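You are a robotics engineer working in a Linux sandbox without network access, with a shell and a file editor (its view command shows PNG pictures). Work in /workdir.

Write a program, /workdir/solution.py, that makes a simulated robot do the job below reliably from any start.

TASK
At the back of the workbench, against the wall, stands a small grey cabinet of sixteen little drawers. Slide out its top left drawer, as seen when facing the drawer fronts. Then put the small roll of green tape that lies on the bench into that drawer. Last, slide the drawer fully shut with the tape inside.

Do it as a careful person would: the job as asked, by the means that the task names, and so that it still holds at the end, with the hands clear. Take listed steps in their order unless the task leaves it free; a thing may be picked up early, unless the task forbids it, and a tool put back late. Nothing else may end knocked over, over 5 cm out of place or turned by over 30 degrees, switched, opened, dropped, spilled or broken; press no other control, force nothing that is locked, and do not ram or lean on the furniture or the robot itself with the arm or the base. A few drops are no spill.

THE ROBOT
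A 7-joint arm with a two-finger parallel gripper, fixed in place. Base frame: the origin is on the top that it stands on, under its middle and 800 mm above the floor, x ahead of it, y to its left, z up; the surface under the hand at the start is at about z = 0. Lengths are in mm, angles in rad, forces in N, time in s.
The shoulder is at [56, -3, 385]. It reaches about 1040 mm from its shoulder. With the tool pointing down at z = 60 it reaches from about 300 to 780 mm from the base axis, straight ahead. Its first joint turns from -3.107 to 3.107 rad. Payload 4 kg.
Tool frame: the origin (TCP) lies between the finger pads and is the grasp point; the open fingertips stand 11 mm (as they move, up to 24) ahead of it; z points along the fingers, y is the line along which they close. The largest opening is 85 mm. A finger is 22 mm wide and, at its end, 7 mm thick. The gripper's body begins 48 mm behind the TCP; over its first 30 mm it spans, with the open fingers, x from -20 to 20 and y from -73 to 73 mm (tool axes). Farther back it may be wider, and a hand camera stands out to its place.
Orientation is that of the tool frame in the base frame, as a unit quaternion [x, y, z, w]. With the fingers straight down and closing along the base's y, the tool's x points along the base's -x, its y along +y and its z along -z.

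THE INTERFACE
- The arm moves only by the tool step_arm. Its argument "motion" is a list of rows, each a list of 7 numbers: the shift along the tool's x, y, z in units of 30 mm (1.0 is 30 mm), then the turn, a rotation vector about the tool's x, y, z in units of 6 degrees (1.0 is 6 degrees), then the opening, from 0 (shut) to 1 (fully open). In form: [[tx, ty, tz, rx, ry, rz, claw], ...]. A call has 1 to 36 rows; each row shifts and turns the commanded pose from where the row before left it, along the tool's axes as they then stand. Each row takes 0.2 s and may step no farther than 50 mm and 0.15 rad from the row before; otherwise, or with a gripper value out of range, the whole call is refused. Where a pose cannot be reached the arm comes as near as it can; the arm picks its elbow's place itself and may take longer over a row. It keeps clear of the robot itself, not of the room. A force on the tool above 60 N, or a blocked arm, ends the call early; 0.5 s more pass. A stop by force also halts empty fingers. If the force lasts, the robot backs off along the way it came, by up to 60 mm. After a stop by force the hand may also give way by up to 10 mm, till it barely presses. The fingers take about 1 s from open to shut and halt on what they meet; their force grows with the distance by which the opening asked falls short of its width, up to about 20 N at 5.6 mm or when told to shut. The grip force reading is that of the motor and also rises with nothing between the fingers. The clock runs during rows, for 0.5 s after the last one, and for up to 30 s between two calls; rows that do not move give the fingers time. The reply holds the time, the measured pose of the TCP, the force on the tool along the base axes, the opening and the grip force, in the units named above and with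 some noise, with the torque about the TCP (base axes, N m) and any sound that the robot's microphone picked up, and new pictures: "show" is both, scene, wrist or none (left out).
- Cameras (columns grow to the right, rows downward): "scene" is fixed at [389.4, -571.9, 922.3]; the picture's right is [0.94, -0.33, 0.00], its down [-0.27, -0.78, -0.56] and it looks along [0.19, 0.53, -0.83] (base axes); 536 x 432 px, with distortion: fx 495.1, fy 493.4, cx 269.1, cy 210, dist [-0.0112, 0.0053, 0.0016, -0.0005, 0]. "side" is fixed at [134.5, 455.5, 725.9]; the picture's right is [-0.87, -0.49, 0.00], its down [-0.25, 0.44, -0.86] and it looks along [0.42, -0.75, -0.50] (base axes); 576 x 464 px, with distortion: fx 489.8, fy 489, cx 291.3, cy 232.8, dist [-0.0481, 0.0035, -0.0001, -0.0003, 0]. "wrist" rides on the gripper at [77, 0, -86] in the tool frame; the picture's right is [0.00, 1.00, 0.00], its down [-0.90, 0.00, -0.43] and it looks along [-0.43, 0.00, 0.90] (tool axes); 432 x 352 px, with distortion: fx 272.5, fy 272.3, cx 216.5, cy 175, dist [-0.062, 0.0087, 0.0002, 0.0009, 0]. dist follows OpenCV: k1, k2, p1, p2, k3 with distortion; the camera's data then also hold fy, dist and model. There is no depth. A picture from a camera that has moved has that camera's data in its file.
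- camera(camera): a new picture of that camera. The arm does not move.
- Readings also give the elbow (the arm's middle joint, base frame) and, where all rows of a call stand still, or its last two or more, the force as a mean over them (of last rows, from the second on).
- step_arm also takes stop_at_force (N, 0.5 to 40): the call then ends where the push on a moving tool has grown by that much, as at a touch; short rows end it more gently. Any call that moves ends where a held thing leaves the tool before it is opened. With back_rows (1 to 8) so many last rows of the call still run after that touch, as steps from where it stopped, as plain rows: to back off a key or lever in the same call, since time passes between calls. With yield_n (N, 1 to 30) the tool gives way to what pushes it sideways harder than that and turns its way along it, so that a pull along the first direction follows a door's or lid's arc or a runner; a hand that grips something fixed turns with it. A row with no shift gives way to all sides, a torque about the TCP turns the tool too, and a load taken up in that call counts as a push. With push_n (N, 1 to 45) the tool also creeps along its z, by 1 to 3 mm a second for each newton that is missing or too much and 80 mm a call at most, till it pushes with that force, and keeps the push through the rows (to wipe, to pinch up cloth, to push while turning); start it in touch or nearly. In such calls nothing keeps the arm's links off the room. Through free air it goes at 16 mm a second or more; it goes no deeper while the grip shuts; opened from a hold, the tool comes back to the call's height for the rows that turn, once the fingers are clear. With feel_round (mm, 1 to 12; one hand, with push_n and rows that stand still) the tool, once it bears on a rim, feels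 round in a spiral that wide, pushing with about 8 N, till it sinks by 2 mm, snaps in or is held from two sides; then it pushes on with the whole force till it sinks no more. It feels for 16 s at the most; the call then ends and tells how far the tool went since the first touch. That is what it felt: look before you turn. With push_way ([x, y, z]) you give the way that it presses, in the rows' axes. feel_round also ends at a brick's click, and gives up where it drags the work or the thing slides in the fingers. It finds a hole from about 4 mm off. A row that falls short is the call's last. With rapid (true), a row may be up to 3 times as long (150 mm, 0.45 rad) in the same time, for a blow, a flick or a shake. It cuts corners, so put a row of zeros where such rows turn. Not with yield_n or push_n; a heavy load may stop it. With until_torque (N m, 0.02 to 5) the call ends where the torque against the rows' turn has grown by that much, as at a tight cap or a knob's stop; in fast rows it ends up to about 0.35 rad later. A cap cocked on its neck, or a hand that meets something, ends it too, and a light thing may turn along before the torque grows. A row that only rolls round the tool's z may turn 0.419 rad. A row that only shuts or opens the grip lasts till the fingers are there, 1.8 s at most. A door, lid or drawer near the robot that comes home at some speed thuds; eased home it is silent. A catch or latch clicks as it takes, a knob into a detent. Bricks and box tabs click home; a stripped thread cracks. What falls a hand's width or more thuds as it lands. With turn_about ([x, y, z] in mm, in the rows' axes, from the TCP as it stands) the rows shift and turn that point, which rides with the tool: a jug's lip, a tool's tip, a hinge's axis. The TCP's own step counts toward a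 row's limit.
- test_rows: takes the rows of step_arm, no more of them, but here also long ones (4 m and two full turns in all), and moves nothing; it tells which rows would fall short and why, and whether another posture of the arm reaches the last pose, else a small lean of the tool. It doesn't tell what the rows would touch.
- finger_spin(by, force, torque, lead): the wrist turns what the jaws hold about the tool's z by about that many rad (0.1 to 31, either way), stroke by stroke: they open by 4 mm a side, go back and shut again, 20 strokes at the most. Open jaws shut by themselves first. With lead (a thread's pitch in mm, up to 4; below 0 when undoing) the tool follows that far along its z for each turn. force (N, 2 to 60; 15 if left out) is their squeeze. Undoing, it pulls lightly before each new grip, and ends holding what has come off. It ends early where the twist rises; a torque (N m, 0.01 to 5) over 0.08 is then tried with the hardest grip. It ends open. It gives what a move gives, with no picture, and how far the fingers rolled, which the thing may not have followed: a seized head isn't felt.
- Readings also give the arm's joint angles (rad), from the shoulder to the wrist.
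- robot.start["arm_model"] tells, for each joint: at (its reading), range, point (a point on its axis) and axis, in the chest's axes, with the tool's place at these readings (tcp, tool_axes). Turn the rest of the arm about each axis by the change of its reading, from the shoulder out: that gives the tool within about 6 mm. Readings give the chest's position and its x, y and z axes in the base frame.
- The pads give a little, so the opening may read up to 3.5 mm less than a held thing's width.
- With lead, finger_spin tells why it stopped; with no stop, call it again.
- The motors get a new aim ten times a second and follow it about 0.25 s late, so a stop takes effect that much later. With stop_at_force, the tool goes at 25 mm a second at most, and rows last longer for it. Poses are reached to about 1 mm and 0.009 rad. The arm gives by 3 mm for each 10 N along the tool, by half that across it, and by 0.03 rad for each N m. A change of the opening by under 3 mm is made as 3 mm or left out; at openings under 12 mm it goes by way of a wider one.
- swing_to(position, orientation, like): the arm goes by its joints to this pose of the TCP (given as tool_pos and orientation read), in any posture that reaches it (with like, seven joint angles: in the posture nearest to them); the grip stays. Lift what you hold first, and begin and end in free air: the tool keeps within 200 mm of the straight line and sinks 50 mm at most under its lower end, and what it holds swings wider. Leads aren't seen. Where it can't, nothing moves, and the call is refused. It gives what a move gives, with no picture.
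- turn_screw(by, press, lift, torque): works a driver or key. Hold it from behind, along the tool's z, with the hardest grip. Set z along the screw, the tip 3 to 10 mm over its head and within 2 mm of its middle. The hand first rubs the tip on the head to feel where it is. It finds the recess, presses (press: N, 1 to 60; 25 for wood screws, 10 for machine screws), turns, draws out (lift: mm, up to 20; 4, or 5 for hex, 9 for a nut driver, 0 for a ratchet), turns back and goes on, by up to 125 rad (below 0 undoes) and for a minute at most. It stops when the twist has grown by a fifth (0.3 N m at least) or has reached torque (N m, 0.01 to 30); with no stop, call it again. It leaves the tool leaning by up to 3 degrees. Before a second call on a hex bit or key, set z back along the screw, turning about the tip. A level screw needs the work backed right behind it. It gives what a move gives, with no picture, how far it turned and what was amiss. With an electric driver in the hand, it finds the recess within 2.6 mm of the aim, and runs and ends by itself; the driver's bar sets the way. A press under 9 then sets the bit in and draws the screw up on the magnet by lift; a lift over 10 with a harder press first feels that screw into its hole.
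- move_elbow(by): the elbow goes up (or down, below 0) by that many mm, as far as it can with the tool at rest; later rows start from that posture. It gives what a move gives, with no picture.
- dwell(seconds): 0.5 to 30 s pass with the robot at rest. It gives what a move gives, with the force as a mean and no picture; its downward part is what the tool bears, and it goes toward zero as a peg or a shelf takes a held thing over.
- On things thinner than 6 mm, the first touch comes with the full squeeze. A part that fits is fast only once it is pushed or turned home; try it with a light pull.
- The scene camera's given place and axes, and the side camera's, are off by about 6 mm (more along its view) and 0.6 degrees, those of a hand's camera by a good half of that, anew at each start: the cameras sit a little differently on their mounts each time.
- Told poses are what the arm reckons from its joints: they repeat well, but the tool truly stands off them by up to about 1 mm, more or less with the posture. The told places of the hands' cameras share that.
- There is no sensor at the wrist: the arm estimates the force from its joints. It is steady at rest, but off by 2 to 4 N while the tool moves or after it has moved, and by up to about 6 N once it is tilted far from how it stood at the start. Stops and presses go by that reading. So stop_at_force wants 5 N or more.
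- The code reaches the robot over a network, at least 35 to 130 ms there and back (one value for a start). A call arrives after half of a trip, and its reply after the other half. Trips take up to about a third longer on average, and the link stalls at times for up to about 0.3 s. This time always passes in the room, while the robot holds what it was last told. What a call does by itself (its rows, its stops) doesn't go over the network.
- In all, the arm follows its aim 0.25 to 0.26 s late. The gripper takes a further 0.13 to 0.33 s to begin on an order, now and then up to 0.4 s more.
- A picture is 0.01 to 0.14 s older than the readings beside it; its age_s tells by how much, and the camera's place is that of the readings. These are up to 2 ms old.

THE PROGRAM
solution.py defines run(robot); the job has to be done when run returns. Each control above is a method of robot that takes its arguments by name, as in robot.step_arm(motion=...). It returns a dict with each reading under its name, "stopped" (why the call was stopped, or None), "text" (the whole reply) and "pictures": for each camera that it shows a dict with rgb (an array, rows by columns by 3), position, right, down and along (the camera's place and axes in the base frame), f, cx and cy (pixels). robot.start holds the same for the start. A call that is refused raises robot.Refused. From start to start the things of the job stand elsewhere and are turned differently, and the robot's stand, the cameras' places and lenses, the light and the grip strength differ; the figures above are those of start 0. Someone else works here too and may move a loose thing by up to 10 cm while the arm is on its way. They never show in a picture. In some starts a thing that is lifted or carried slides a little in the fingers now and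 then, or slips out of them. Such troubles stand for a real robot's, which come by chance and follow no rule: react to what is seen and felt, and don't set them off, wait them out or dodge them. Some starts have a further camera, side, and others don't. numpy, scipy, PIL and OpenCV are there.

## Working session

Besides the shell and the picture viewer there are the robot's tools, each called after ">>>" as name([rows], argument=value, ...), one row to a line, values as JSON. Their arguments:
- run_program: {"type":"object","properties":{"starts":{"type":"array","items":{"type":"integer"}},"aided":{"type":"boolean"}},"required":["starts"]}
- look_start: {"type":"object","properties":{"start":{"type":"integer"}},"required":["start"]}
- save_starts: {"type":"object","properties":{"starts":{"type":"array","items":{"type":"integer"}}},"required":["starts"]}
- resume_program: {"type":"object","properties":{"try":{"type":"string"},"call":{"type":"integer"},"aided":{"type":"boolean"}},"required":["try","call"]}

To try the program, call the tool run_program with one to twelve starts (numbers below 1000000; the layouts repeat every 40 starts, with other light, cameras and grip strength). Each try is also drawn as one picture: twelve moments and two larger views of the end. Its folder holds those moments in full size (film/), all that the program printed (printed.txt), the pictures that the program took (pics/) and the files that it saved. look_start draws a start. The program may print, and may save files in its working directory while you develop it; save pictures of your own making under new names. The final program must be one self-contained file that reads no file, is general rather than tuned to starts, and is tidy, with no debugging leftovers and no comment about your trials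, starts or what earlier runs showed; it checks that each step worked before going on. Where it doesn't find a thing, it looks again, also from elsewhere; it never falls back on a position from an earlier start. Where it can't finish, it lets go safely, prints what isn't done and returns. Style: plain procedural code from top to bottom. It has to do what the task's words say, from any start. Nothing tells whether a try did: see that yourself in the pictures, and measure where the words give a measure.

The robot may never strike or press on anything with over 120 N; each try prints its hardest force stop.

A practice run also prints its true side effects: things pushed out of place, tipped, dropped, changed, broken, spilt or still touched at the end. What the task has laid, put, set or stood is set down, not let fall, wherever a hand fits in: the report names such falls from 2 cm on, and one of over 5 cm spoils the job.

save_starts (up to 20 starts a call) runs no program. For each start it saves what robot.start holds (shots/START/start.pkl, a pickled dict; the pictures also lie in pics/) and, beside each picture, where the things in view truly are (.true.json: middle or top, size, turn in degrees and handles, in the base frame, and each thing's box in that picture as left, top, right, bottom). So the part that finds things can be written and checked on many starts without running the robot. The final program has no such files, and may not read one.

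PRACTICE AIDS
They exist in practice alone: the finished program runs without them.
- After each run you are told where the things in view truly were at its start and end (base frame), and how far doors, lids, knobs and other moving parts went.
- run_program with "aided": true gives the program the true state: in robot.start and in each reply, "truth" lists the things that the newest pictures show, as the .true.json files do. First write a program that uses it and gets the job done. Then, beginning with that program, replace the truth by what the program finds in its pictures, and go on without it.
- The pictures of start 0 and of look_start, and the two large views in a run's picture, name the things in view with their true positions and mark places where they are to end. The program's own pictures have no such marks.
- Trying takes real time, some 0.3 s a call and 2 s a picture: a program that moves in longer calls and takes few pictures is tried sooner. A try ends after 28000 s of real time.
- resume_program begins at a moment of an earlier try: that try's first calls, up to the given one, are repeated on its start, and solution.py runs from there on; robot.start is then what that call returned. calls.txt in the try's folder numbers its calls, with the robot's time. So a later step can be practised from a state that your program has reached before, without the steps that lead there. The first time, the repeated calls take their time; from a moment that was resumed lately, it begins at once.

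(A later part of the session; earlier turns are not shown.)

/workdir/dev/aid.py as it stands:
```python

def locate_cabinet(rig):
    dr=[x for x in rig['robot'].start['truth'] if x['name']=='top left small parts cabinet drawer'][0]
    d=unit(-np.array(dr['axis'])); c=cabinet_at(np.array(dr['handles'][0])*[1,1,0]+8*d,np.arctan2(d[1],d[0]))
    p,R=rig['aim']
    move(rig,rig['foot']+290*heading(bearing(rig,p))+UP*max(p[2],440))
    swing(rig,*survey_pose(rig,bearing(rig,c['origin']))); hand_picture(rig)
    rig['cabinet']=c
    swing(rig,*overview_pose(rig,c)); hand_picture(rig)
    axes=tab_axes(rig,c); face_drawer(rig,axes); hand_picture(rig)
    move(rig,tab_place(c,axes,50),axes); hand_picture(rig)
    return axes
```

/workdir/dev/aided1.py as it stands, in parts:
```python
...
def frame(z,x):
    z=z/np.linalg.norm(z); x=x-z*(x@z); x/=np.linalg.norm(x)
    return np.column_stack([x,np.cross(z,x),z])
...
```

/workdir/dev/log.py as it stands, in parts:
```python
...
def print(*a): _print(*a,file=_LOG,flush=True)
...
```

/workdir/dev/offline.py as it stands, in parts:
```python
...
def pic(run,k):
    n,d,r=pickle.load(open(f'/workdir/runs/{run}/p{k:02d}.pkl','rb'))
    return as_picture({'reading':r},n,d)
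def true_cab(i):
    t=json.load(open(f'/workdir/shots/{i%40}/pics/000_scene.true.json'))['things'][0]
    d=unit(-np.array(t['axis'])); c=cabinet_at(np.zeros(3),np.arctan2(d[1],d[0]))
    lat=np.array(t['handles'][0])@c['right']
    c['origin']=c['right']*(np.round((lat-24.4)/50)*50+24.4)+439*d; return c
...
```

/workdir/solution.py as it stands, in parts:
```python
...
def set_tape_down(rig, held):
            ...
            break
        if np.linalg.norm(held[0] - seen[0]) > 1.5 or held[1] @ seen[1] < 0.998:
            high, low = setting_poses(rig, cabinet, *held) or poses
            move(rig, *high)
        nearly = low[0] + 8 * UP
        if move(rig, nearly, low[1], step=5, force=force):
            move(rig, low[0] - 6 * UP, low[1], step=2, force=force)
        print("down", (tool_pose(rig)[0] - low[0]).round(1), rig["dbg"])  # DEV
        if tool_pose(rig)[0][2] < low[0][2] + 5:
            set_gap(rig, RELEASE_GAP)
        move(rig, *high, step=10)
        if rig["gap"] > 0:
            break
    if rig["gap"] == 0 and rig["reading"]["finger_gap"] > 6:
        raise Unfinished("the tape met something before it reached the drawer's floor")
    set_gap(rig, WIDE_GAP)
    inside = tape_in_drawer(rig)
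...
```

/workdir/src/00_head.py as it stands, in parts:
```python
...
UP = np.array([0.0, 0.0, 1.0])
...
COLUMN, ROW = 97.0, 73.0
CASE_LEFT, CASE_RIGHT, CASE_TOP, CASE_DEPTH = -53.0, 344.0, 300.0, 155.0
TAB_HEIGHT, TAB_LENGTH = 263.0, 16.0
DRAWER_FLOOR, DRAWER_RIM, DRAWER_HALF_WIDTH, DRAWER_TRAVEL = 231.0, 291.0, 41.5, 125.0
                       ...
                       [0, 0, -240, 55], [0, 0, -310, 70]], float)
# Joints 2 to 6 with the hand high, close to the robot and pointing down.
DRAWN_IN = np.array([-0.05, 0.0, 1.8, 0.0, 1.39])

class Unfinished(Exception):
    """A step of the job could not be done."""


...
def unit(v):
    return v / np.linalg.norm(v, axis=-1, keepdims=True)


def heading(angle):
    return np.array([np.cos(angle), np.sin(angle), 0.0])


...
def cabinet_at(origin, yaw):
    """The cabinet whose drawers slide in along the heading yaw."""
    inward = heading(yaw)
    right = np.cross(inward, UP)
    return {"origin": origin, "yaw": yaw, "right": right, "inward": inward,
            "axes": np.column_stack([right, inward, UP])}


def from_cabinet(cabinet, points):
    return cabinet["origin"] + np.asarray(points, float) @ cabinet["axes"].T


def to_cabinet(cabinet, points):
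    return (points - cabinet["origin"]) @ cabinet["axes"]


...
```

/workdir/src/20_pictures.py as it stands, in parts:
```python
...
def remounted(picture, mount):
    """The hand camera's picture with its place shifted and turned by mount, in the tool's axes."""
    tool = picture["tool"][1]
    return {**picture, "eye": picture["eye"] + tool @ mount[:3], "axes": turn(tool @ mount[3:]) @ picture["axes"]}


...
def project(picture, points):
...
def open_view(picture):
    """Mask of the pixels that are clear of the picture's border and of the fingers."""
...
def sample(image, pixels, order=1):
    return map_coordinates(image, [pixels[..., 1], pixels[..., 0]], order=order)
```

View /tmp/a.png

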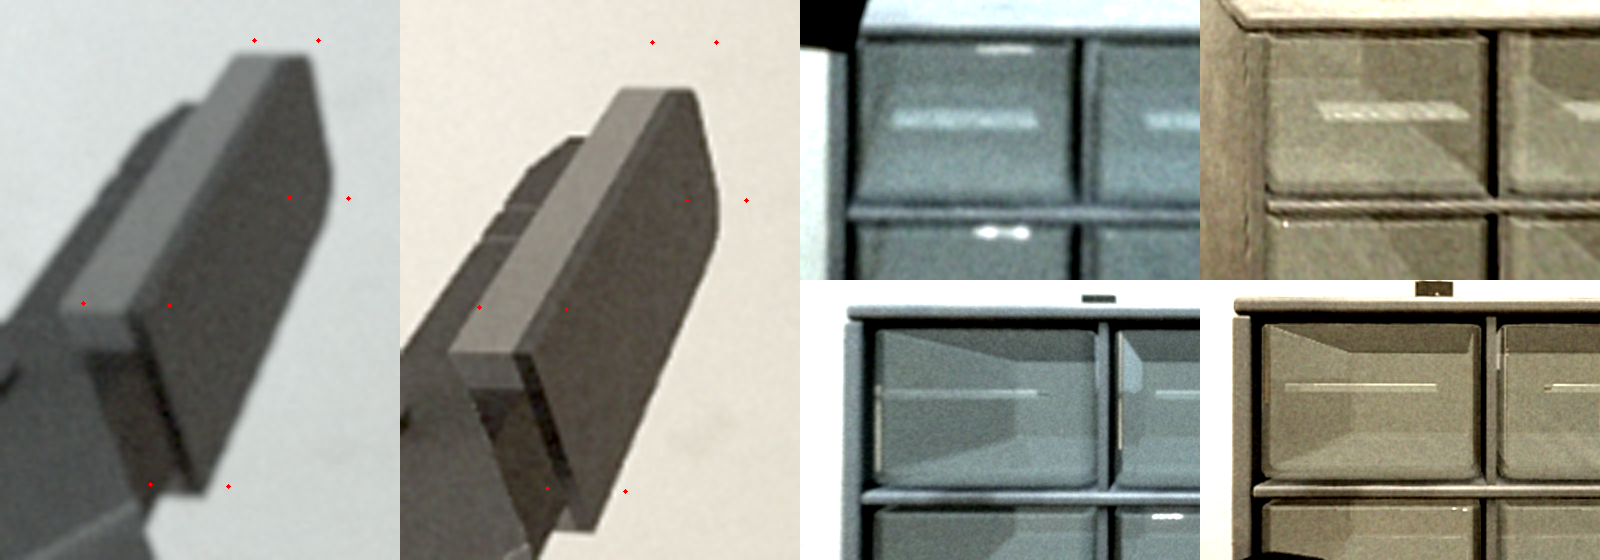

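```bash
cd /workdir && cat > src/30_cabinet.py <<'E'
# ---------------------------------------------------------------- seeing the cabinet

def search_cabinet(picture, yaws):
    """Search upright planes at these yaws for the dark grid between the drawers.

    Gives the best match's score, from 0 to 1, and its cabinet.
    """
    lens, eye, along = picture["lens"], picture["eye"], picture["axes"][:, 2]
    grey = np.log(cv2.GaussianBlur(picture["rgb"].mean(2), (0, 0), 1.0) + 8) * open_view(picture)
    grey = cv2.undistort(grey, lens, picture["dist"])
    side_step, depth_step = COLUMN / 16, 5.0
    side, depth = np.meshgrid(np.arange(-1400, 1400, side_step), np.arange(200, 1000, depth_step))
    phase = np.arange(65) % 16
    comb = np.float32([(phase == 0) / 5 - (abs(phase - 8) < 5) / 36])
    best = (0.0, None)
    for yaw in yaws:
        inward, right = heading(yaw), heading(yaw - np.pi / 2)

        def level(height):
            corner = side[0, 0] * right + depth[0, 0] * inward + height * UP
            warp = lens @ picture["axes"].T @ np.column_stack([side_step * right, depth_step * inward, corner - eye])
            return cv2.warpPerspective(grey, warp, side.shape[::-1], flags=cv2.INTER_LINEAR | cv2.WARP_INVERSE_MAP)

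        def dip(one, middle, other):
            return np.clip((np.minimum(one, other) - middle) / 0.06, 0, 1)

        fronts = [level(TAB_HEIGHT - ROW * row + off) for row in range(4) for off in (-18, 0, 18)]
        uprights = np.mean([dip(np.roll(f, 2, 1), f, np.roll(f, -2, 1)) for f in fronts], 0)
        shelves = np.mean([dip(level(z - 13), level(z), level(z + 13))
                           for z in SHELF_HEIGHT + ROW * np.arange(-3, 2)], 0)
        seen = np.mean([f > 0 for f in fronts], 0, dtype=np.float32)
        uprights = cv2.filter2D(uprights, -1, comb)
        shelves = cv2.blur(1.3 * shelves - 0.15 * seen, (65, 1))
        score = np.sqrt(np.maximum(uprights, 0) * np.maximum(shelves, 0))
        ahead = side * (right @ along) + depth * (inward @ along) + (CASE_TOP / 2 * UP - eye) @ along
        score[(ahead < 100) | (depth - eye @ inward < 0.2 * ahead)] = 0
        i = np.unravel_index(score.argmax(), score.shape)
        if score[i] > best[0]:
            best = (float(score[i]), cabinet_at((side[i] - 1.5 * COLUMN) * right + depth[i] * inward, yaw))
    return best


def edge_pieces(picture, cabinet):
    """Short straight edges that a hand picture should show, as (kind, one end, other end).

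    Those of the open fingers are in the tool frame, the others in the cabinet's.
    """
    pieces = [("finger", np.multiply(a, [1, side, 1]), np.multiply(b, [1, side, 1]))
              for a, b in FINGER_EDGES for side in (-1, 1)]
    if cabinet is None:
        return pieces
    eye = to_cabinet(cabinet, picture["eye"])
    across = [("shelf", SHELF_HEIGHT - ROW * row) for row in range(3)] + [("outline", 0.0)]
    across += [("outline", CASE_TOP)] if eye[2] < CASE_TOP - 15 else []
    upright = [("divider", COLUMN * (column + 0.5)) for column in range(3)] + [("outline", CASE_RIGHT)]
    upright += [("outline", CASE_LEFT)] if eye[0] > CASE_LEFT else []
    for (kind, z), column, off in product(across, range(4), (-36, 4)):
        pieces.append((kind, [COLUMN * column + off, 0, z], [COLUMN * column + off + 32, 0, z]))
    for (kind, x), row, off in product(upright, range(4), (-26, 0)):
        pieces.append((kind, [x, 0, TAB_HEIGHT - ROW * row + off], [x, 0, TAB_HEIGHT - ROW * row + off + 22]))
    return pieces


def edge_pixels(picture, cabinet, kinds, points):
    """Where points of edge pieces fall in the picture."""
    world = picture["tool"][0] + points @ picture["tool"][1].T
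    if cabinet is not None:
        world[kinds != "finger"] = from_cabinet(cabinet, points[kinds != "finger"])
    return project(picture, world)


def find_edges(picture, cabinet, reach):
    """Look for each edge piece within reach pixels of where it is expected.

    Gives the kinds and middles of those found, their pixels and their normals in the picture.
    """
    kinds, ones, others = (np.array(column) for column in zip(*edge_pieces(picture, cabinet)))
    middles = (ones + others) / 2
    ones, others, centres, beside = (edge_pixels(picture, cabinet, kinds, points)
                                     for points in (ones, others, middles, middles + [1, 0, 1]))
    free = cv2.erode(open_view(picture), np.ones((13, 13), np.uint8))
    offsets = np.arange(-reach - 24, reach + 24.1, 0.25)
    found = []
    for kind, middle, one, other, centre, aside in zip(kinds, middles, ones, others, centres, beside):
        line = np.linspace(one, other, 14)
        if kind != "finger" and not sample(free, line, 0).all():
            continue
        normal = unit(other - one)[::-1] * [1, -1]
        per_mm = abs((aside - centre) @ normal)
        band = line[:, None] + offsets[:, None] * normal
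        profile = np.array([sample(plane, band).mean(0) for plane in np.moveaxis(picture["rgb"], 2, 0)])
        if kind in ("finger", "outline"):
            strength = np.linalg.norm(gaussian_filter1d(profile, 4, order=1), axis=0)
        else:
            light = kind == "shelf" and reach <= 3
            width = 4 * max(1.0, (1.6 if light else 5.0) * per_mm)
            strength = gaussian_filter1d(profile.mean(0) - profile.mean(), width, order=2) * (-width if light else width)
        i = np.argmax(np.where(abs(offsets) <= reach, strength, 0))
        if abs(offsets[i]) < reach and strength[i] > 0.02:
            found.append((kind, middle, centre + offsets[i] * normal, normal))
    return [np.array(column) for column in zip(*found)]


def fit_views(pictures, cabinet, mount, reaches):
    """Fit the hand camera's mount, and the cabinet's pose if one is given, to pictures with open fingers.

    Gives both, and the share of the edges found in the last picture that fit.
    """
    spread = np.array([4, 4, 4, 0.007, 0.007, 0.007, 100, 100, 2, 0.2])

    def moved(x):
        return cabinet and cabinet_at(cabinet["origin"] + x[6:9], cabinet["yaw"] + x[9])

    def misfits(x, edges):
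        return [((edge_pixels(remounted(picture, x[:6]), moved(x), kinds, middles) - pixels) * normals).sum(1)
                / np.array([EDGE_SCATTER[kind] for kind in kinds])
                for picture, (kinds, middles, pixels, normals) in zip(pictures, edges)]

    def cost(x, edges, scale):
        misfit = np.concatenate(misfits(x, edges))
        return np.r_[misfit / (1 + (misfit / scale) ** 2) ** 0.38, x / spread]

    x = np.r_[mount, np.zeros(4)]
    for reach in reaches:
        edges = [find_edges(remounted(picture, x[:6]), moved(x), reach) for picture in pictures]
        if not all(edges):
            return cabinet, mount, 0.0
        x = least_squares(cost, x, args=(edges, reach / 2), x_scale=spread, max_nfev=30).x
    fit_views.dbg = (edges, misfits(x, edges))  # DEV
    return moved(x), x[:6], np.mean(abs(misfits(x, edges)[-1]) < 3)


E
python3 - <<'E'
p='/workdir/src/00_head.py'; s=open(p).read()
s=s.replace('TAB_HEIGHT, TAB_LENGTH = 263.0, 16.0','SHELF_HEIGHT, TAB_HEIGHT, TAB_LENGTH = 224.0, 263.0, 16.0').replace('-53.0, 344.0','-54.0, 345.0')
s=s.replace('''# Joints 2 to 6''','''# Stretches of an open finger's outline as the hand camera sees it, in the tool frame.
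FINGER_EDGES = [((10.5, 44.0, 10.0), (10.5, 48.0, 10.0)), ((11.0, 49.5, 5.0), (11.0, 49.5, 8.0)),
                ((7.0, 42.5, 11.0), (0.0, 42.5, 11.0)), ((0.0, 42.5, 11.0), (-6.0, 42.5, 11.0)),
                ((-11.0, 42.5, 5.0), (-11.0, 42.5, -8.0)), ((-11.0, 42.5, -10.0), (-11.0, 42.5, -22.0))]
# Joints 2 to 6''')
s=s.replace('''

class Unfinished''','''
# How exactly each kind of edge is found, in pixels.
EDGE_SCATTER = {"finger": 0.4, "outline": 0.4, "shelf": 0.8, "divider": 1.5}


class Unfinished''')
open(p,'w').write(s)
E
cat > /tmp/t.py <<'E'
exec(open('/workdir/dev/offline.py').read())
for run in sys.argv[1:]:
    i=int(run.split('start')[1]); tc=true_cab(i)
    err=lambda c:(to_cabinet(tc,c['origin']),round(float(np.degrees(c['yaw']-tc['yaw'])),2))
    P=[pic(run,k) for k in (1,2,3,4)]
    t=time.time()
    _,m,sh=fit_views(P[:2],None,np.zeros(6),[20,8,3]); print(i,'fingers',m[:3],np.degrees(m[3:]),sh)
    s,c=search_cabinet(remounted(P[0],m),np.radians(np.arange(-180,180,2.5))); print('  survey %.2f'%s,*err(c))
    s,c=search_cabinet(remounted(P[1],m),tc['yaw']+np.radians(np.arange(-10.5,11,1.5))); print('  overview %.2f'%s,*err(c))
    for n in (2,3,4):
        c,m,sh=fit_views(P[1:n],c,m,[12,6,3,3]); print('  ',n,*err(c),m[:3],np.degrees(m[3:]),round(sh,2))
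    print('   %.1fs'%(time.time()-t))
E
python3 /tmp/t.py 004_start6 004_start8 004_start11
```

```text
6 fingers [-1.72 -0.9   6.73] [0.09 0.35 0.11] 0.75
  survey 0.63 [ 6.41 -4.    0.  ] 0.0
  overview 0.57 [ 1.14 -2.95  0.  ] 1.5
   2 [ 2.58 14.08 -1.82] 0.18 [-1.12 -1.3   7.37] [-0.11 -0.07  0.13] 0.83
   3 [-2.23 10.28 -6.42] 0.51 [-2.4  -2.99  6.27] [-0.89  0.63 -0.04] 0.86
   4 [ 1.65  8.87 -5.44] 0.67 [-2.51 -1.75  6.04] [-0.38  0.7   0.2 ] 0.87
   3.9s
8 fingers [-2.89 -1.32  4.14] [ 0.05  0.25 -0.11] 0.75
  survey 0.47 [-23.77  -9.     0.  ] 0.0
  overview 0.49 [-11.65  -4.     0.  ] 0.0
   2 [-3.82 12.47 -3.57] -2.19 [-2.42 -0.9   4.54] [ 0.43 -0.02 -0.36] 0.89
   3 [-4.35 11.76 -4.87] -2.12 [-2.74 -0.67  4.75] [ 0.39  0.15 -0.31] 0.79
   4 [-4.9  12.1  -3.99] -1.94 [-2.84 -0.9   4.81] [ 0.31  0.06 -0.46] 0.76
   3.9s
11 fingers [1.27 1.47 3.4 ] [-0.05  0.35  0.09] 0.9166666666666666
  survey 0.74 [-11.59  -9.     0.  ] 0.0
  overview 0.67 [-5.52 -4.    0.  ] 0.0
   2 [-4.47  0.37 -1.73] -0.95 [1.26 1.33 3.48] [-0.05  0.25  0.01] 0.94
   3 [-3.41  6.31 -2.52] -1.22 [1.53 1.02 2.94] [-0.29 -0.05 -0.15] 0.98
   4 [-2.88  5.58 -2.06] -1.24 [2.29 1.39 3.14] [-0.17 -0.12 -0.1 ] 0.73
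   3.9s
```

```bash
cd /workdir && cat src/*.py dev/aid.py dev/log.py | sed 's/< low\[0\]\[2\] + 5:/< low[0][2] + 12:/' > solution.py; python3 -m py_compile solution.py
```

```text
(no output)
```

>>> run_program(starts=[1,4,5,7,9,14,15,18], aided=true)

```text
start 1: the program ran to its end; ended at 113 s after 52 calls; force stops 0; side effects: none; picture: runs/005_start1/film.png
truly, at the start (base frame, mm): top left small parts cabinet drawer middle [699.0, 28.0, 248.0], slid to 0.0 (shut 0.0, open 125.0); insulating tape middle [233.0, -257.0, 10.0], turned -141.0 degrees; top left small parts cabinet drawer inside top [700.0, 29.0, 231.0], turned -45.0 degrees
truly, at the end (base frame, mm): top left small parts cabinet drawer middle [699.0, 28.0, 248.0], slid to -0.0 (shut 0.0, open 125.0); insulating tape middle [709.0, 36.0, 240.0], turned 145.0 degrees; top left small parts cabinet drawer inside top [700.0, 29.0, 231.0], turned -45.0 degrees; paint brush middle [516.0, -134.0, 8.0], turned 47.0 degrees; tin of touch-up primer middle [580.0, -212.0, 14.0], turned 45.0 degrees; wire brush middle [474.0, -64.0, 20.0], turned 42.0 degrees; second left small parts cabinet drawer middle [699.0, 28.0, 175.0], slid to 0.0 (shut 0.0, open 125.0); top second small parts cabinet drawer middle [767.0, -41.0, 248.0], slid to 0.0 (shut 0.0, open 125.0); second second small parts cabinet drawer middle [767.0, -41.0, 175.0], slid to 0.0 (shut 0.0, open 125.0); 13 mm spanner middle [375.0, -49.0, 4.0], turned 49.0 degrees; third left small parts cabinet drawer middle [699.0, 28.0, 102.0], slid to 0.0 (shut 0.0, open 125.0); third second small parts cabinet drawer middle [767.0, -41.0, 102.0], slid to 0.0 (shut 0.0, open 125.0); top third small parts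 cabinet drawer middle [836.0, -110.0, 248.0], slid to 0.0 (shut 0.0, open 125.0); second third small parts cabinet drawer middle [836.0, -110.0, 175.0], slid to 0.0 (shut 0.0, open 125.0); cotton rag middle [677.0, -321.0, 1.0], its own corners [[687.0, -480.0, 1.0], [832.0, -344.0, 1.0], [668.0, -171.0, 1.0], [524.0, -305.0, 2.0]], 100% lying open; bottom left small parts cabinet drawer middle [699.0, 28.0, 29.0], slid to 0.0 (shut 0.0, open 125.0)
truly, parts that move: top left small parts cabinet drawer slides from 0 (shut) to 125 (open) mm: 0 at the start, 0 to 124.8 on the way, -0 at the end; top second small parts cabinet drawer slides from 0 (shut) to 125 (open) mm: 0 at the start, 0 to 0 on the way, 0 at the end; second left small parts cabinet drawer slides from 0 (shut) to 125 (open) mm: 0 at the start, 0 to 0 on the way, 0 at the end; second second small parts cabinet drawer slides from 0 (shut) to 125 (open) mm: 0 at the start, 0 to 0 on the way, 0 at the end; top third small parts cabinet drawer slides from 0 (shut) to 125 (open) mm: 0 at the start, 0 to 0 on the way, 0 at the end; second third small parts cabinet drawer slides from 0 (shut) to 125 (open) mm: 0 at the start, 0 to 0 on the way, 0 at the end; third left small parts cabinet drawer slides from 0 (shut) to 125 (open) mm: 0 at the start, 0 to 0 on the way, 0 at the end; third second small parts cabinet drawer slides from 0 (shut) to 125 (open) mm: 0 at the start, 0 to 0 on the way, 0 at the end
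Done

start 4: the program ran to its end; ended at 108 s after 50 calls; force stops 0; side effects: none; picture: runs/005_start4/film.png
truly, at the start (base frame, mm): top left small parts cabinet drawer middle [514.0, -524.0, 248.0], slid to 0.0 (shut 0.0, open 125.0); insulating tape middle [3.0, -357.0, 10.0], turned -163.0 degrees; top left small parts cabinet drawer inside top [515.0, -524.0, 231.0], turned -90.0 degrees
truly, at the end (base frame, mm): top left small parts cabinet drawer middle [514.0, -524.0, 248.0], slid to -0.0 (shut 0.0, open 125.0); insulating tape middle [530.0, -522.0, 240.0], turned 109.0 degrees; top left small parts cabinet drawer inside top [515.0, -524.0, 231.0], turned -90.0 degrees; paint brush middle [270.0, -510.0, 8.0], turned 2.0 degrees; wire brush middle [290.0, -430.0, 20.0], turned -3.0 degrees; tin of touch-up primer middle [260.0, -610.0, 14.0], turned 0.0 degrees; second left small parts cabinet drawer middle [514.0, -524.0, 175.0], slid to 0.0 (shut 0.0, open 125.0); top second small parts cabinet drawer middle [514.0, -621.0, 248.0], slid to 0.0 (shut 0.0, open 125.0); second second small parts cabinet drawer middle [514.0, -621.0, 175.0], slid to 0.0 (shut 0.0, open 125.0); third left small parts cabinet drawer middle [514.0, -524.0, 102.0], slid to 0.0 (shut 0.0, open 125.0); 13 mm spanner middle [230.0, -350.0, 4.0], turned 4.0 degrees; third second small parts cabinet drawer middle [514.0, -621.0, 102.0], slid to 0.0 (shut 0.0, open 125.0); top third small parts cabinet drawer middle [514.0, -718.0, 248.0], slid to 0.0 (shut 0.0, open 125.0); second third small parts cabinet drawer middle [514.0, -718.0, 175.0], slid to 0.0 (shut 0.0, open 125.0); cotton rag middle [252.0, -756.0, 1.0], its own corners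 [[146.0, -875.0, 1.0], [345.0, -881.0, 1.0], [352.0, -643.0, 1.0], [155.0, -637.0, 2.0]], 100% lying open; bottom left small parts cabinet drawer middle [514.0, -524.0, 29.0], slid to 0.0 (shut 0.0, open 125.0)
truly, parts that move: top left small parts cabinet drawer slides from 0 (shut) to 125 (open) mm: 0 at the start, 0 to 124.8 on the way, -0 at the end; top second small parts cabinet drawer slides from 0 (shut) to 125 (open) mm: 0 at the start, 0 to 0 on the way, 0 at the end; second left small parts cabinet drawer slides from 0 (shut) to 125 (open) mm: 0 at the start, 0 to 0 on the way, 0 at the end; second second small parts cabinet drawer slides from 0 (shut) to 125 (open) mm: 0 at the start, 0 to 0 on the way, 0 at the end; top third small parts cabinet drawer slides from 0 (shut) to 125 (open) mm: 0 at the start, 0 to 0 on the way, 0 at the end; second third small parts cabinet drawer slides from 0 (shut) to 125 (open) mm: 0 at the start, 0 to 0 on the way, 0 at the end; third left small parts cabinet drawer slides from 0 (shut) to 125 (open) mm: 0 at the start, 0 to 0 on the way, 0 at the end; third second small parts cabinet drawer slides from 0 (shut) to 125 (open) mm: 0 at the start, 0 to 0 on the way, 0 at the end
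Done

start 5: the program ran to its end; ended at 115 s after 49 calls; force stops 0; side effects: none; picture: runs/005_start5/film.png
truly, at the start (base frame, mm): top left small parts cabinet drawer middle [805.0, -78.0, 248.0], slid to 0.0 (shut 0.0, open 125.0); insulating tape middle [154.0, -229.0, 10.0], turned 82.0 degrees; M8 nut middle [467.0, 93.0, 59.0], turned 41.0 degrees; M8 nut middle [445.0, 141.0, 59.0], turned 50.0 degrees; M8 nut middle [351.0, 100.0, 57.0], turned 49.0 degrees; M8 nut middle [507.0, 214.0, 59.0], turned 50.0 degrees; M8 nut middle [576.0, 187.0, 59.0], turned 41.0 degrees; two-nut short strap middle [476.0, 178.0, 32.0], turned 50.0 degrees; two-nut long strap middle [522.0, 140.0, 32.0], turned 41.0 degrees; bare short strap middle [560.0, 93.0, 32.0], turned 48.0 degrees; M8 nut middle [309.0, 97.0, 26.0], turned 49.0 degrees; short strap of the bolted bracket middle [298.0, 43.0, 26.0], turned 49.0 degrees; bare long strap middle [437.0, 225.0, 32.0], turned 45.0 degrees; bolted bracket middle [300.0, 52.0, 32.0], turned 49.0 degrees; long strap of the bolted bracket middle [296.0, 52.0, 32.0], turned 49.0 degrees; scuffed angle middle [420.0, -68.0, 25.0], turned 48.0 degrees
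truly, at the end (base frame, mm): top left small parts cabinet drawer middle [805.0, -78.0, 248.0], slid to -0.0 (shut 0.0, open 125.0); insulating tape middle [811.0, -66.0, 240.0], turned 5.0 degrees; paint brush middle [622.0, -241.0, 8.0], turned 47.0 degrees; wire brush middle [580.0, -170.0, 20.0], turned 42.0 degrees; tin of touch-up primer middle [686.0, -318.0, 14.0], turned 45.0 degrees; second left small parts cabinet drawer middle [805.0, -78.0, 175.0], slid to 0.0 (shut 0.0, open 125.0); top second small parts cabinet drawer middle [874.0, -147.0, 248.0], slid to 0.0 (shut 0.0, open 125.0); second second small parts cabinet drawer middle [874.0, -147.0, 175.0], slid to 0.0 (shut 0.0, open 125.0); third left small parts cabinet drawer middle [805.0, -78.0, 102.0], slid to 0.0 (shut 0.0, open 125.0); 13 mm spanner middle [481.0, -155.0, 4.0], turned 49.0 degrees; third second small parts cabinet drawer middle [874.0, -147.0, 102.0], slid to 0.0 (shut 0.0, open 125.0); top third small parts cabinet drawer middle [942.0, -216.0, 248.0], slid to 0.0 (shut 0.0, open 125.0); second third small parts cabinet drawer middle [942.0, -216.0, 175.0], slid to 0.0 (shut 0.0, open 125.0); cotton rag middle [783.0, -427.0, 1.0], its own corners [[793.0, -586.0, 1.0], [938.0, -450.0, 1.0], [774.0, -277.0, 1.0], [630.0, -411.0, 2.0]], 100% lying open; bottom left small parts cabinet drawer middle [805.0, -78.0, 29.0], slid to 0.0 (shut 0.0, open 125.0); scuffed angle middle [420.0, -68.0, 25.0], turned 48.0 degrees
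truly, parts that move: top left small parts cabinet drawer slides from 0 (shut) to 125 (open) mm: 0 at the start, 0 to 124.8 on the way, -0 at the end; top second small parts cabinet drawer slides from 0 (shut) to 125 (open) mm: 0 at the start, 0 to 0 on the way, 0 at the end; second left small parts cabinet drawer slides from 0 (shut) to 125 (open) mm: 0 at the start, 0 to 0 on the way, 0 at the end; second second small parts cabinet drawer slides from 0 (shut) to 125 (open) mm: 0 at the start, 0 to 0 on the way, 0 at the end; top third small parts cabinet drawer slides from 0 (shut) to 125 (open) mm: 0 at the start, 0 to 0 on the way, 0 at the end; second third small parts cabinet drawer slides from 0 (shut) to 125 (open) mm: 0 at the start, 0 to 0 on the way, 0 at the end; third left small parts cabinet drawer slides from 0 (shut) to 125 (open) mm: 0 at the start, 0 to 0 on the way, 0 at the end; third second small parts cabinet drawer slides from 0 (shut) to 125 (open) mm: 0 at the start, 0 to 0 on the way, 0 at the end
Done

start 7: the program ran to its end; ended at 129 s after 57 calls; force stops 0; side effects: none; picture: runs/005_start7/film.png
truly, at the start (base frame, mm): top left small parts cabinet drawer middle [734.0, -8.0, 248.0], slid to 0.0 (shut 0.0, open 125.0); insulating tape middle [182.0, -219.0, 10.0], turned 110.0 degrees; top left small parts cabinet drawer inside top [735.0, -7.0, 231.0], turned -45.0 degrees; M8 nut middle [505.0, 258.0, 59.0], turned 41.0 degrees; M8 nut middle [436.0, 285.0, 59.0], turned 50.0 degrees; M8 nut middle [397.0, 164.0, 59.0], turned 41.0 degrees; M8 nut middle [374.0, 212.0, 59.0], turned 50.0 degrees; empty oil can middle [601.0, 120.0, 93.0], turned 45.0 degrees; bare short strap middle [490.0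, 164.0, 32.0], turned 48.0 degrees; two-nut long strap middle [451.0, 211.0, 32.0], turned 41.0 degrees; second left small parts cabinet drawer middle [734.0, -8.0, 175.0], slid to 0.0 (shut 0.0, open 125.0); two-nut short strap middle [405.0, 248.0, 32.0], turned 50.0 degrees; M8 nut middle [281.0, 171.0, 57.0], turned 49.0 degrees; bare long strap middle [366.0, 295.0, 32.0], turned 45.0 degrees
truly, at the end (base frame, mm): top left small parts cabinet drawer middle [734.0, -8.0, 248.0], slid to -0.0 (shut 0.0, open 125.0); insulating tape middle [746.0, 4.0, 240.0], turned 16.0 degrees; top left small parts cabinet drawer inside top [735.0, -7.0, 231.0], turned -45.0 degrees; paint brush middle [552.0, -170.0, 8.0], turned 47.0 degrees; wire brush middle [509.0, -99.0, 20.0], turned 42.0 degrees; tin of touch-up primer middle [615.0, -248.0, 14.0], turned 45.0 degrees; second left small parts cabinet drawer middle [734.0, -8.0, 175.0], slid to 0.0 (shut 0.0, open 125.0); top second small parts cabinet drawer middle [803.0, -76.0, 248.0], slid to 0.0 (shut 0.0, open 125.0); second second small parts cabinet drawer middle [803.0, -76.0, 175.0], slid to 0.0 (shut 0.0, open 125.0); 13 mm spanner middle [410.0, -85.0, 4.0], turned 49.0 degrees; third left small parts cabinet drawer middle [734.0, -8.0, 102.0], slid to 0.0 (shut 0.0, open 125.0); third second small parts cabinet drawer middle [803.0, -76.0, 102.0], slid to 0.0 (shut 0.0, open 125.0); top third small parts cabinet drawer middle [871.0, -145.0, 248.0], slid to 0.0 (shut 0.0, open 125.0); second third small parts cabinet drawer middle [871.0, -145.0, 175.0], slid to 0.0 (shut 0.0, open 125.0); cotton rag middle [713.0, -357.0, 1.0], its own corners [[722.0, -516.0, 1.0], [867.0, -379.0, 1.0], [703.0, -207.0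, 1.0], [560.0, -341.0, 2.0]], 100% lying open; bottom left small parts cabinet drawer middle [734.0, -8.0, 29.0], slid to 0.0 (shut 0.0, open 125.0)
truly, parts that move: top left small parts cabinet drawer slides from 0 (shut) to 125 (open) mm: 0 at the start, 0 to 124.8 on the way, -0 at the end; second left small parts cabinet drawer slides from 0 (shut) to 125 (open) mm: 0 at the start, 0 to 0 on the way, 0 at the end; top second small parts cabinet drawer slides from 0 (shut) to 125 (open) mm: 0 at the start, 0 to 0 on the way, 0 at the end; second second small parts cabinet drawer slides from 0 (shut) to 125 (open) mm: 0 at the start, 0 to 0 on the way, 0 at the end; top third small parts cabinet drawer slides from 0 (shut) to 125 (open) mm: 0 at the start, 0 to 0 on the way, 0 at the end; second third small parts cabinet drawer slides from 0 (shut) to 125 (open) mm: 0 at the start, 0 to 0 on the way, 0 at the end; third left small parts cabinet drawer slides from 0 (shut) to 125 (open) mm: 0 at the start, 0 to 0 on the way, 0 at the end; third second small parts cabinet drawer slides from 0 (shut) to 125 (open) mm: 0 at the start, 0 to 0 on the way, 0 at the end
Done

start 9: the program ran to its end; ended at 173 s after 93 calls; force stops 0; side effects: none; picture: runs/005_start9/film.png
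truly, at the start (base frame, mm): top left small parts cabinet drawer middle [78.0, 805.0, 248.0], slid to 0.0 (shut 0.0, open 125.0); insulating tape middle [277.0, 255.0, 10.0], turned 7.0 degrees; top left small parts cabinet drawer inside top [77.0, 806.0, 231.0], turned 45.0 degrees; M8 nut middle [8.0, 257.0, 57.0], turned 139.0 degrees; M8 nut middle [-100.0, 351.0, 57.0], turned 139.0 degrees; M8 nut middle [-93.0, 467.0, 59.0], turned 131.0 degrees
truly, at the end (base frame, mm): top left small parts cabinet drawer middle [166.0, 717.0, 248.0], slid to 124.8 (shut 0.0, open 125.0); insulating tape middle [277.0, 254.0, 10.0], turned 7.0 degrees; top left small parts cabinet drawer inside top [165.0, 718.0, 231.0], turned 45.0 degrees; M8 nut middle [8.0, 257.0, 57.0], turned 139.0 degrees; scuffed angle middle [68.0, 420.0, 25.0], turned 138.0 degrees; 13 mm spanner middle [155.0, 481.0, 4.0], turned 139.0 degrees; right bench drawer middle [167.0, 214.0, -114.0], slid to 0.0 (shut 0.0, open 330.0); short strap of the bolted bracket middle [-43.0, 298.0, 26.0], turned 139.0 degrees; bolted bracket middle [-52.0, 300.0, 32.0], turned 139.0 degrees; long strap of the bolted bracket middle [-53.0, 296.0, 32.0], turned 139.0 degrees; wire brush middle [170.0, 580.0, 20.0], turned 132.0 degrees; paint brush middle [240.0, 622.0, 8.0], turned 137.0 degrees; tin of touch-up primer middle [318.0, 686.0, 14.0], turned 135.0 degrees
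truly, parts that move: top left small parts cabinet drawer slides from 0 (shut) to 125 (open) mm: 0 at the start, 0 to 124.8 on the way, 124.8 at the end; top second small parts cabinet drawer slides from 0 (shut) to 125 (open) mm: 0 at the start, 0 to 0 on the way, 0 at the end; second left small parts cabinet drawer slides from 0 (shut) to 125 (open) mm: 0 at the start, 0 to 0 on the way, 0 at the end; second second small parts cabinet drawer slides from 0 (shut) to 125 (open) mm: 0 at the start, 0 to 0 on the way, 0 at the end; top third small parts cabinet drawer slides from 0 (shut) to 125 (open) mm: 0 at the start, 0 to 0 on the way, 0 at the end; second third small parts cabinet drawer slides from 0 (shut) to 125 (open) mm: 0 at the start, 0 to 0 on the way, 0 at the end; third left small parts cabinet drawer slides from 0 (shut) to 125 (open) mm: 0 at the start, 0 to 0 on the way, 0 at the end; third second small parts cabinet drawer slides from 0 (shut) to 125 (open) mm: 0 at the start, 0 to 0 on the way, 0 at the end
Not done: the tape couldn't be brought into the drawer

start 14: the program ran to its end; ended at 54 s after 27 calls; force stops 0; side effects: none; picture: runs/005_start14/film.png
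truly, at the start (base frame, mm): top left small parts cabinet drawer middle [514.0, -524.0, 248.0], slid to 0.0 (shut 0.0, open 125.0); insulating tape middle [64.0, -261.0, 10.0], turned 121.0 degrees; paint brush middle [270.0, -510.0, 8.0], turned 2.0 degrees; vice jaw middle [-115.0, -700.0, 70.0], slid to -0.0 (shut 0.0, open 80.0); 13 mm spanner middle [230.0, -350.0, 4.0], turned 4.0 degrees
truly, at the end (base frame, mm): top left small parts cabinet drawer middle [389.0, -524.0, 248.0], slid to 124.8 (shut 0.0, open 125.0); insulating tape middle [62.0, -197.0, 10.0], turned 123.0 degrees; top left small parts cabinet drawer inside top [391.0, -524.0, 231.0], turned -90.0 degrees; scuffed angle middle [249.0, -245.0, 25.0], turned 3.0 degrees; 13 mm spanner middle [230.0, -350.0, 4.0], turned 4.0 degrees; M8 nut middle [176.0, -87.0, 57.0], turned 4.0 degrees; M8 nut middle [192.0, -57.0, 26.0], turned 4.0 degrees; short strap of the bolted bracket middle [241.0, -81.0, 26.0], turned 4.0 degrees; bolted bracket middle [249.0, -76.0, 32.0], turned 4.0 degrees; long strap of the bolted bracket middle [247.0, -73.0, 32.0], turned 4.0 degrees; wire brush middle [290.0, -430.0, 20.0], turned -3.0 degrees; paint brush middle [270.0, -510.0, 8.0], turned 2.0 degrees; M8 nut middle [287.0, -50.0, 26.0], turned 4.0 degrees; M8 nut middle [319.0, -77.0, 57.0], turned 4.0 degrees; M8 nut middle [396.0, -165.0, 59.0], turned -4.0 degrees; tin of touch-up primer middle [260.0, -610.0, 14.0], turned 0.0 degrees
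truly, parts that move: top left small parts cabinet drawer slides from 0 (shut) to 125 (open) mm: 0 at the start, 0 to 124.8 on the way, 124.8 at the end; vice jaw slides from 0 (shut) to 80 (open) mm: -0 at the start, -0 to -0 on the way, -0 at the end; top second small parts cabinet drawer slides from 0 (shut) to 125 (open) mm: 0 at the start, 0 to 0 on the way, 0 at the end; second left small parts cabinet drawer slides from 0 (shut) to 125 (open) mm: 0 at the start, 0 to 0 on the way, 0 at the end; second second small parts cabinet drawer slides from 0 (shut) to 125 (open) mm: 0 at the start, 0 to 0 on the way, 0 at the end; top third small parts cabinet drawer slides from 0 (shut) to 125 (open) mm: 0 at the start, 0 to 0 on the way, 0 at the end; second third small parts cabinet drawer slides from 0 (shut) to 125 (open) mm: 0 at the start, 0 to 0 on the way, 0 at the end; third left small parts cabinet drawer slides from 0 (shut) to 125 (open) mm: 0 at the start, 0 to 0 on the way, 0 at the end
Not done: the tape lies where the hand can't take it

start 15: the program ran to its end; ended at 120 s after 56 calls; force stops 0; side effects: none; picture: runs/005_start15/film.png
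truly, at the start (base frame, mm): top left small parts cabinet drawer middle [514.0, -725.0, 248.0], slid to 0.0 (shut 0.0, open 125.0); insulating tape middle [-7.0, -429.0, 10.0], turned -6.0 degrees; top left small parts cabinet drawer inside top [515.0, -725.0, 231.0], turned -90.0 degrees
truly, at the end (base frame, mm): top left small parts cabinet drawer middle [514.0, -725.0, 248.0], slid to -0.0 (shut 0.0, open 125.0); insulating tape middle [527.0, -724.0, 240.0], turned -98.0 degrees; top left small parts cabinet drawer inside top [515.0, -725.0, 231.0], turned -90.0 degrees; paint brush middle [270.0, -710.0, 8.0], turned 2.0 degrees; wire brush middle [290.0, -630.0, 20.0], turned -3.0 degrees; tin of touch-up primer middle [260.0, -810.0, 14.0], turned 0.0 degrees; second left small parts cabinet drawer middle [514.0, -725.0, 175.0], slid to 0.0 (shut 0.0, open 125.0); top second small parts cabinet drawer middle [514.0, -822.0, 248.0], slid to 0.0 (shut 0.0, open 125.0); second second small parts cabinet drawer middle [514.0, -822.0, 175.0], slid to 0.0 (shut 0.0, open 125.0); 13 mm spanner middle [230.0, -550.0, 4.0], turned 4.0 degrees; third left small parts cabinet drawer middle [514.0, -725.0, 102.0], slid to 0.0 (shut 0.0, open 125.0); third second small parts cabinet drawer middle [514.0, -822.0, 102.0], slid to 0.0 (shut 0.0, open 125.0); top third small parts cabinet drawer middle [514.0, -919.0, 248.0], slid to 0.0 (shut 0.0, open 125.0); second third small parts cabinet drawer middle [514.0, -919.0, 175.0], slid to 0.0 (shut 0.0, open 125.0); cotton rag middle [252.0, -956.0, 1.0], its own corners [[146.0, -1075.0, 1.0], [345.0, -1081.0, 1.0], [352.0, -843.0, 1.0], [155.0, -837.0, 2.0]], 100% lying open; bottom left small parts cabinet drawer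 middle [514.0, -725.0, 29.0], slid to 0.0 (shut 0.0, open 125.0)
truly, parts that move: top left small parts cabinet drawer slides from 0 (shut) to 125 (open) mm: 0 at the start, 0 to 124.8 on the way, -0 at the end; top second small parts cabinet drawer slides from 0 (shut) to 125 (open) mm: 0 at the start, 0 to 0 on the way, 0 at the end; second left small parts cabinet drawer slides from 0 (shut) to 125 (open) mm: 0 at the start, 0 to 0 on the way, 0 at the end; second second small parts cabinet drawer slides from 0 (shut) to 125 (open) mm: 0 at the start, 0 to 0 on the way, 0 at the end; third left small parts cabinet drawer slides from 0 (shut) to 125 (open) mm: 0 at the start, 0 to 0 on the way, 0 at the end; top third small parts cabinet drawer slides from 0 (shut) to 125 (open) mm: 0 at the start, 0 to 0 on the way, 0 at the end; third second small parts cabinet drawer slides from 0 (shut) to 125 (open) mm: 0 at the start, 0 to 0 on the way, 0 at the end; second third small parts cabinet drawer slides from 0 (shut) to 125 (open) mm: 0 at the start, 0 to 0 on the way, 0 at the end
Done

start 18: the program ran to its end; ended at 120 s after 52 calls; force stops 0; side effects: none; picture: runs/005_start18/film.png
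truly, at the start (base frame, mm): top left small parts cabinet drawer middle [78.0, 805.0, 248.0], slid to 0.0 (shut 0.0, open 125.0); insulating tape middle [190.0, 310.0, 10.0], turned -96.0 degrees; top left small parts cabinet drawer inside top [77.0, 806.0, 231.0], turned 45.0 degrees
truly, at the end (base frame, mm): top left small parts cabinet drawer middle [78.0, 805.0, 248.0], slid to -0.0 (shut 0.0, open 125.0); insulating tape middle [65.0, 818.0, 240.0], turned 149.0 degrees; top left small parts cabinet drawer inside top [77.0, 806.0, 231.0], turned 45.0 degrees; paint brush middle [240.0, 622.0, 8.0], turned 137.0 degrees; wire brush middle [170.0, 580.0, 20.0], turned 132.0 degrees; tin of touch-up primer middle [318.0, 686.0, 14.0], turned 135.0 degrees; second left small parts cabinet drawer middle [78.0, 805.0, 175.0], slid to 0.0 (shut 0.0, open 125.0); top second small parts cabinet drawer middle [147.0, 874.0, 248.0], slid to 0.0 (shut 0.0, open 125.0); second second small parts cabinet drawer middle [147.0, 874.0, 175.0], slid to 0.0 (shut 0.0, open 125.0); 13 mm spanner middle [155.0, 481.0, 4.0], turned 139.0 degrees; third left small parts cabinet drawer middle [78.0, 805.0, 102.0], slid to 0.0 (shut 0.0, open 125.0); third second small parts cabinet drawer middle [147.0, 874.0, 102.0], slid to 0.0 (shut 0.0, open 125.0); top third small parts cabinet drawer middle [215.0, 942.0, 248.0], slid to 0.0 (shut 0.0, open 125.0); second third small parts cabinet drawer middle [215.0, 942.0, 175.0], slid to 0.0 (shut 0.0, open 125.0); cotton rag middle [427.0, 783.0, 1.0], its own corners [[586.0, 793.0, 1.0], [450.0, 938.0, 1.0], [277.0, 774.0, 1.0], [411.0, 631.0, 2.0]], 100% lying open; bottom left small parts cabinet drawer middle [78.0, 805.0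, 29.0], slid to 0.0 (shut 0.0, open 125.0)
truly, parts that move: top left small parts cabinet drawer slides from 0 (shut) to 125 (open) mm: 0 at the start, 0 to 124.8 on the way, -0 at the end; top second small parts cabinet drawer slides from 0 (shut) to 125 (open) mm: 0 at the start, 0 to 0 on the way, 0 at the end; second left small parts cabinet drawer slides from 0 (shut) to 125 (open) mm: 0 at the start, 0 to 0 on the way, 0 at the end; second second small parts cabinet drawer slides from 0 (shut) to 125 (open) mm: 0 at the start, 0 to 0 on the way, 0 at the end; top third small parts cabinet drawer slides from 0 (shut) to 125 (open) mm: 0 at the start, 0 to 0 on the way, 0 at the end; second third small parts cabinet drawer slides from 0 (shut) to 125 (open) mm: 0 at the start, 0 to 0 on the way, 0 at the end; third left small parts cabinet drawer slides from 0 (shut) to 125 (open) mm: 0 at the start, 0 to 0 on the way, 0 at the end; third second small parts cabinet drawer slides from 0 (shut) to 125 (open) mm: 0 at the start, 0 to 0 on the way, 0 at the end
Done
```

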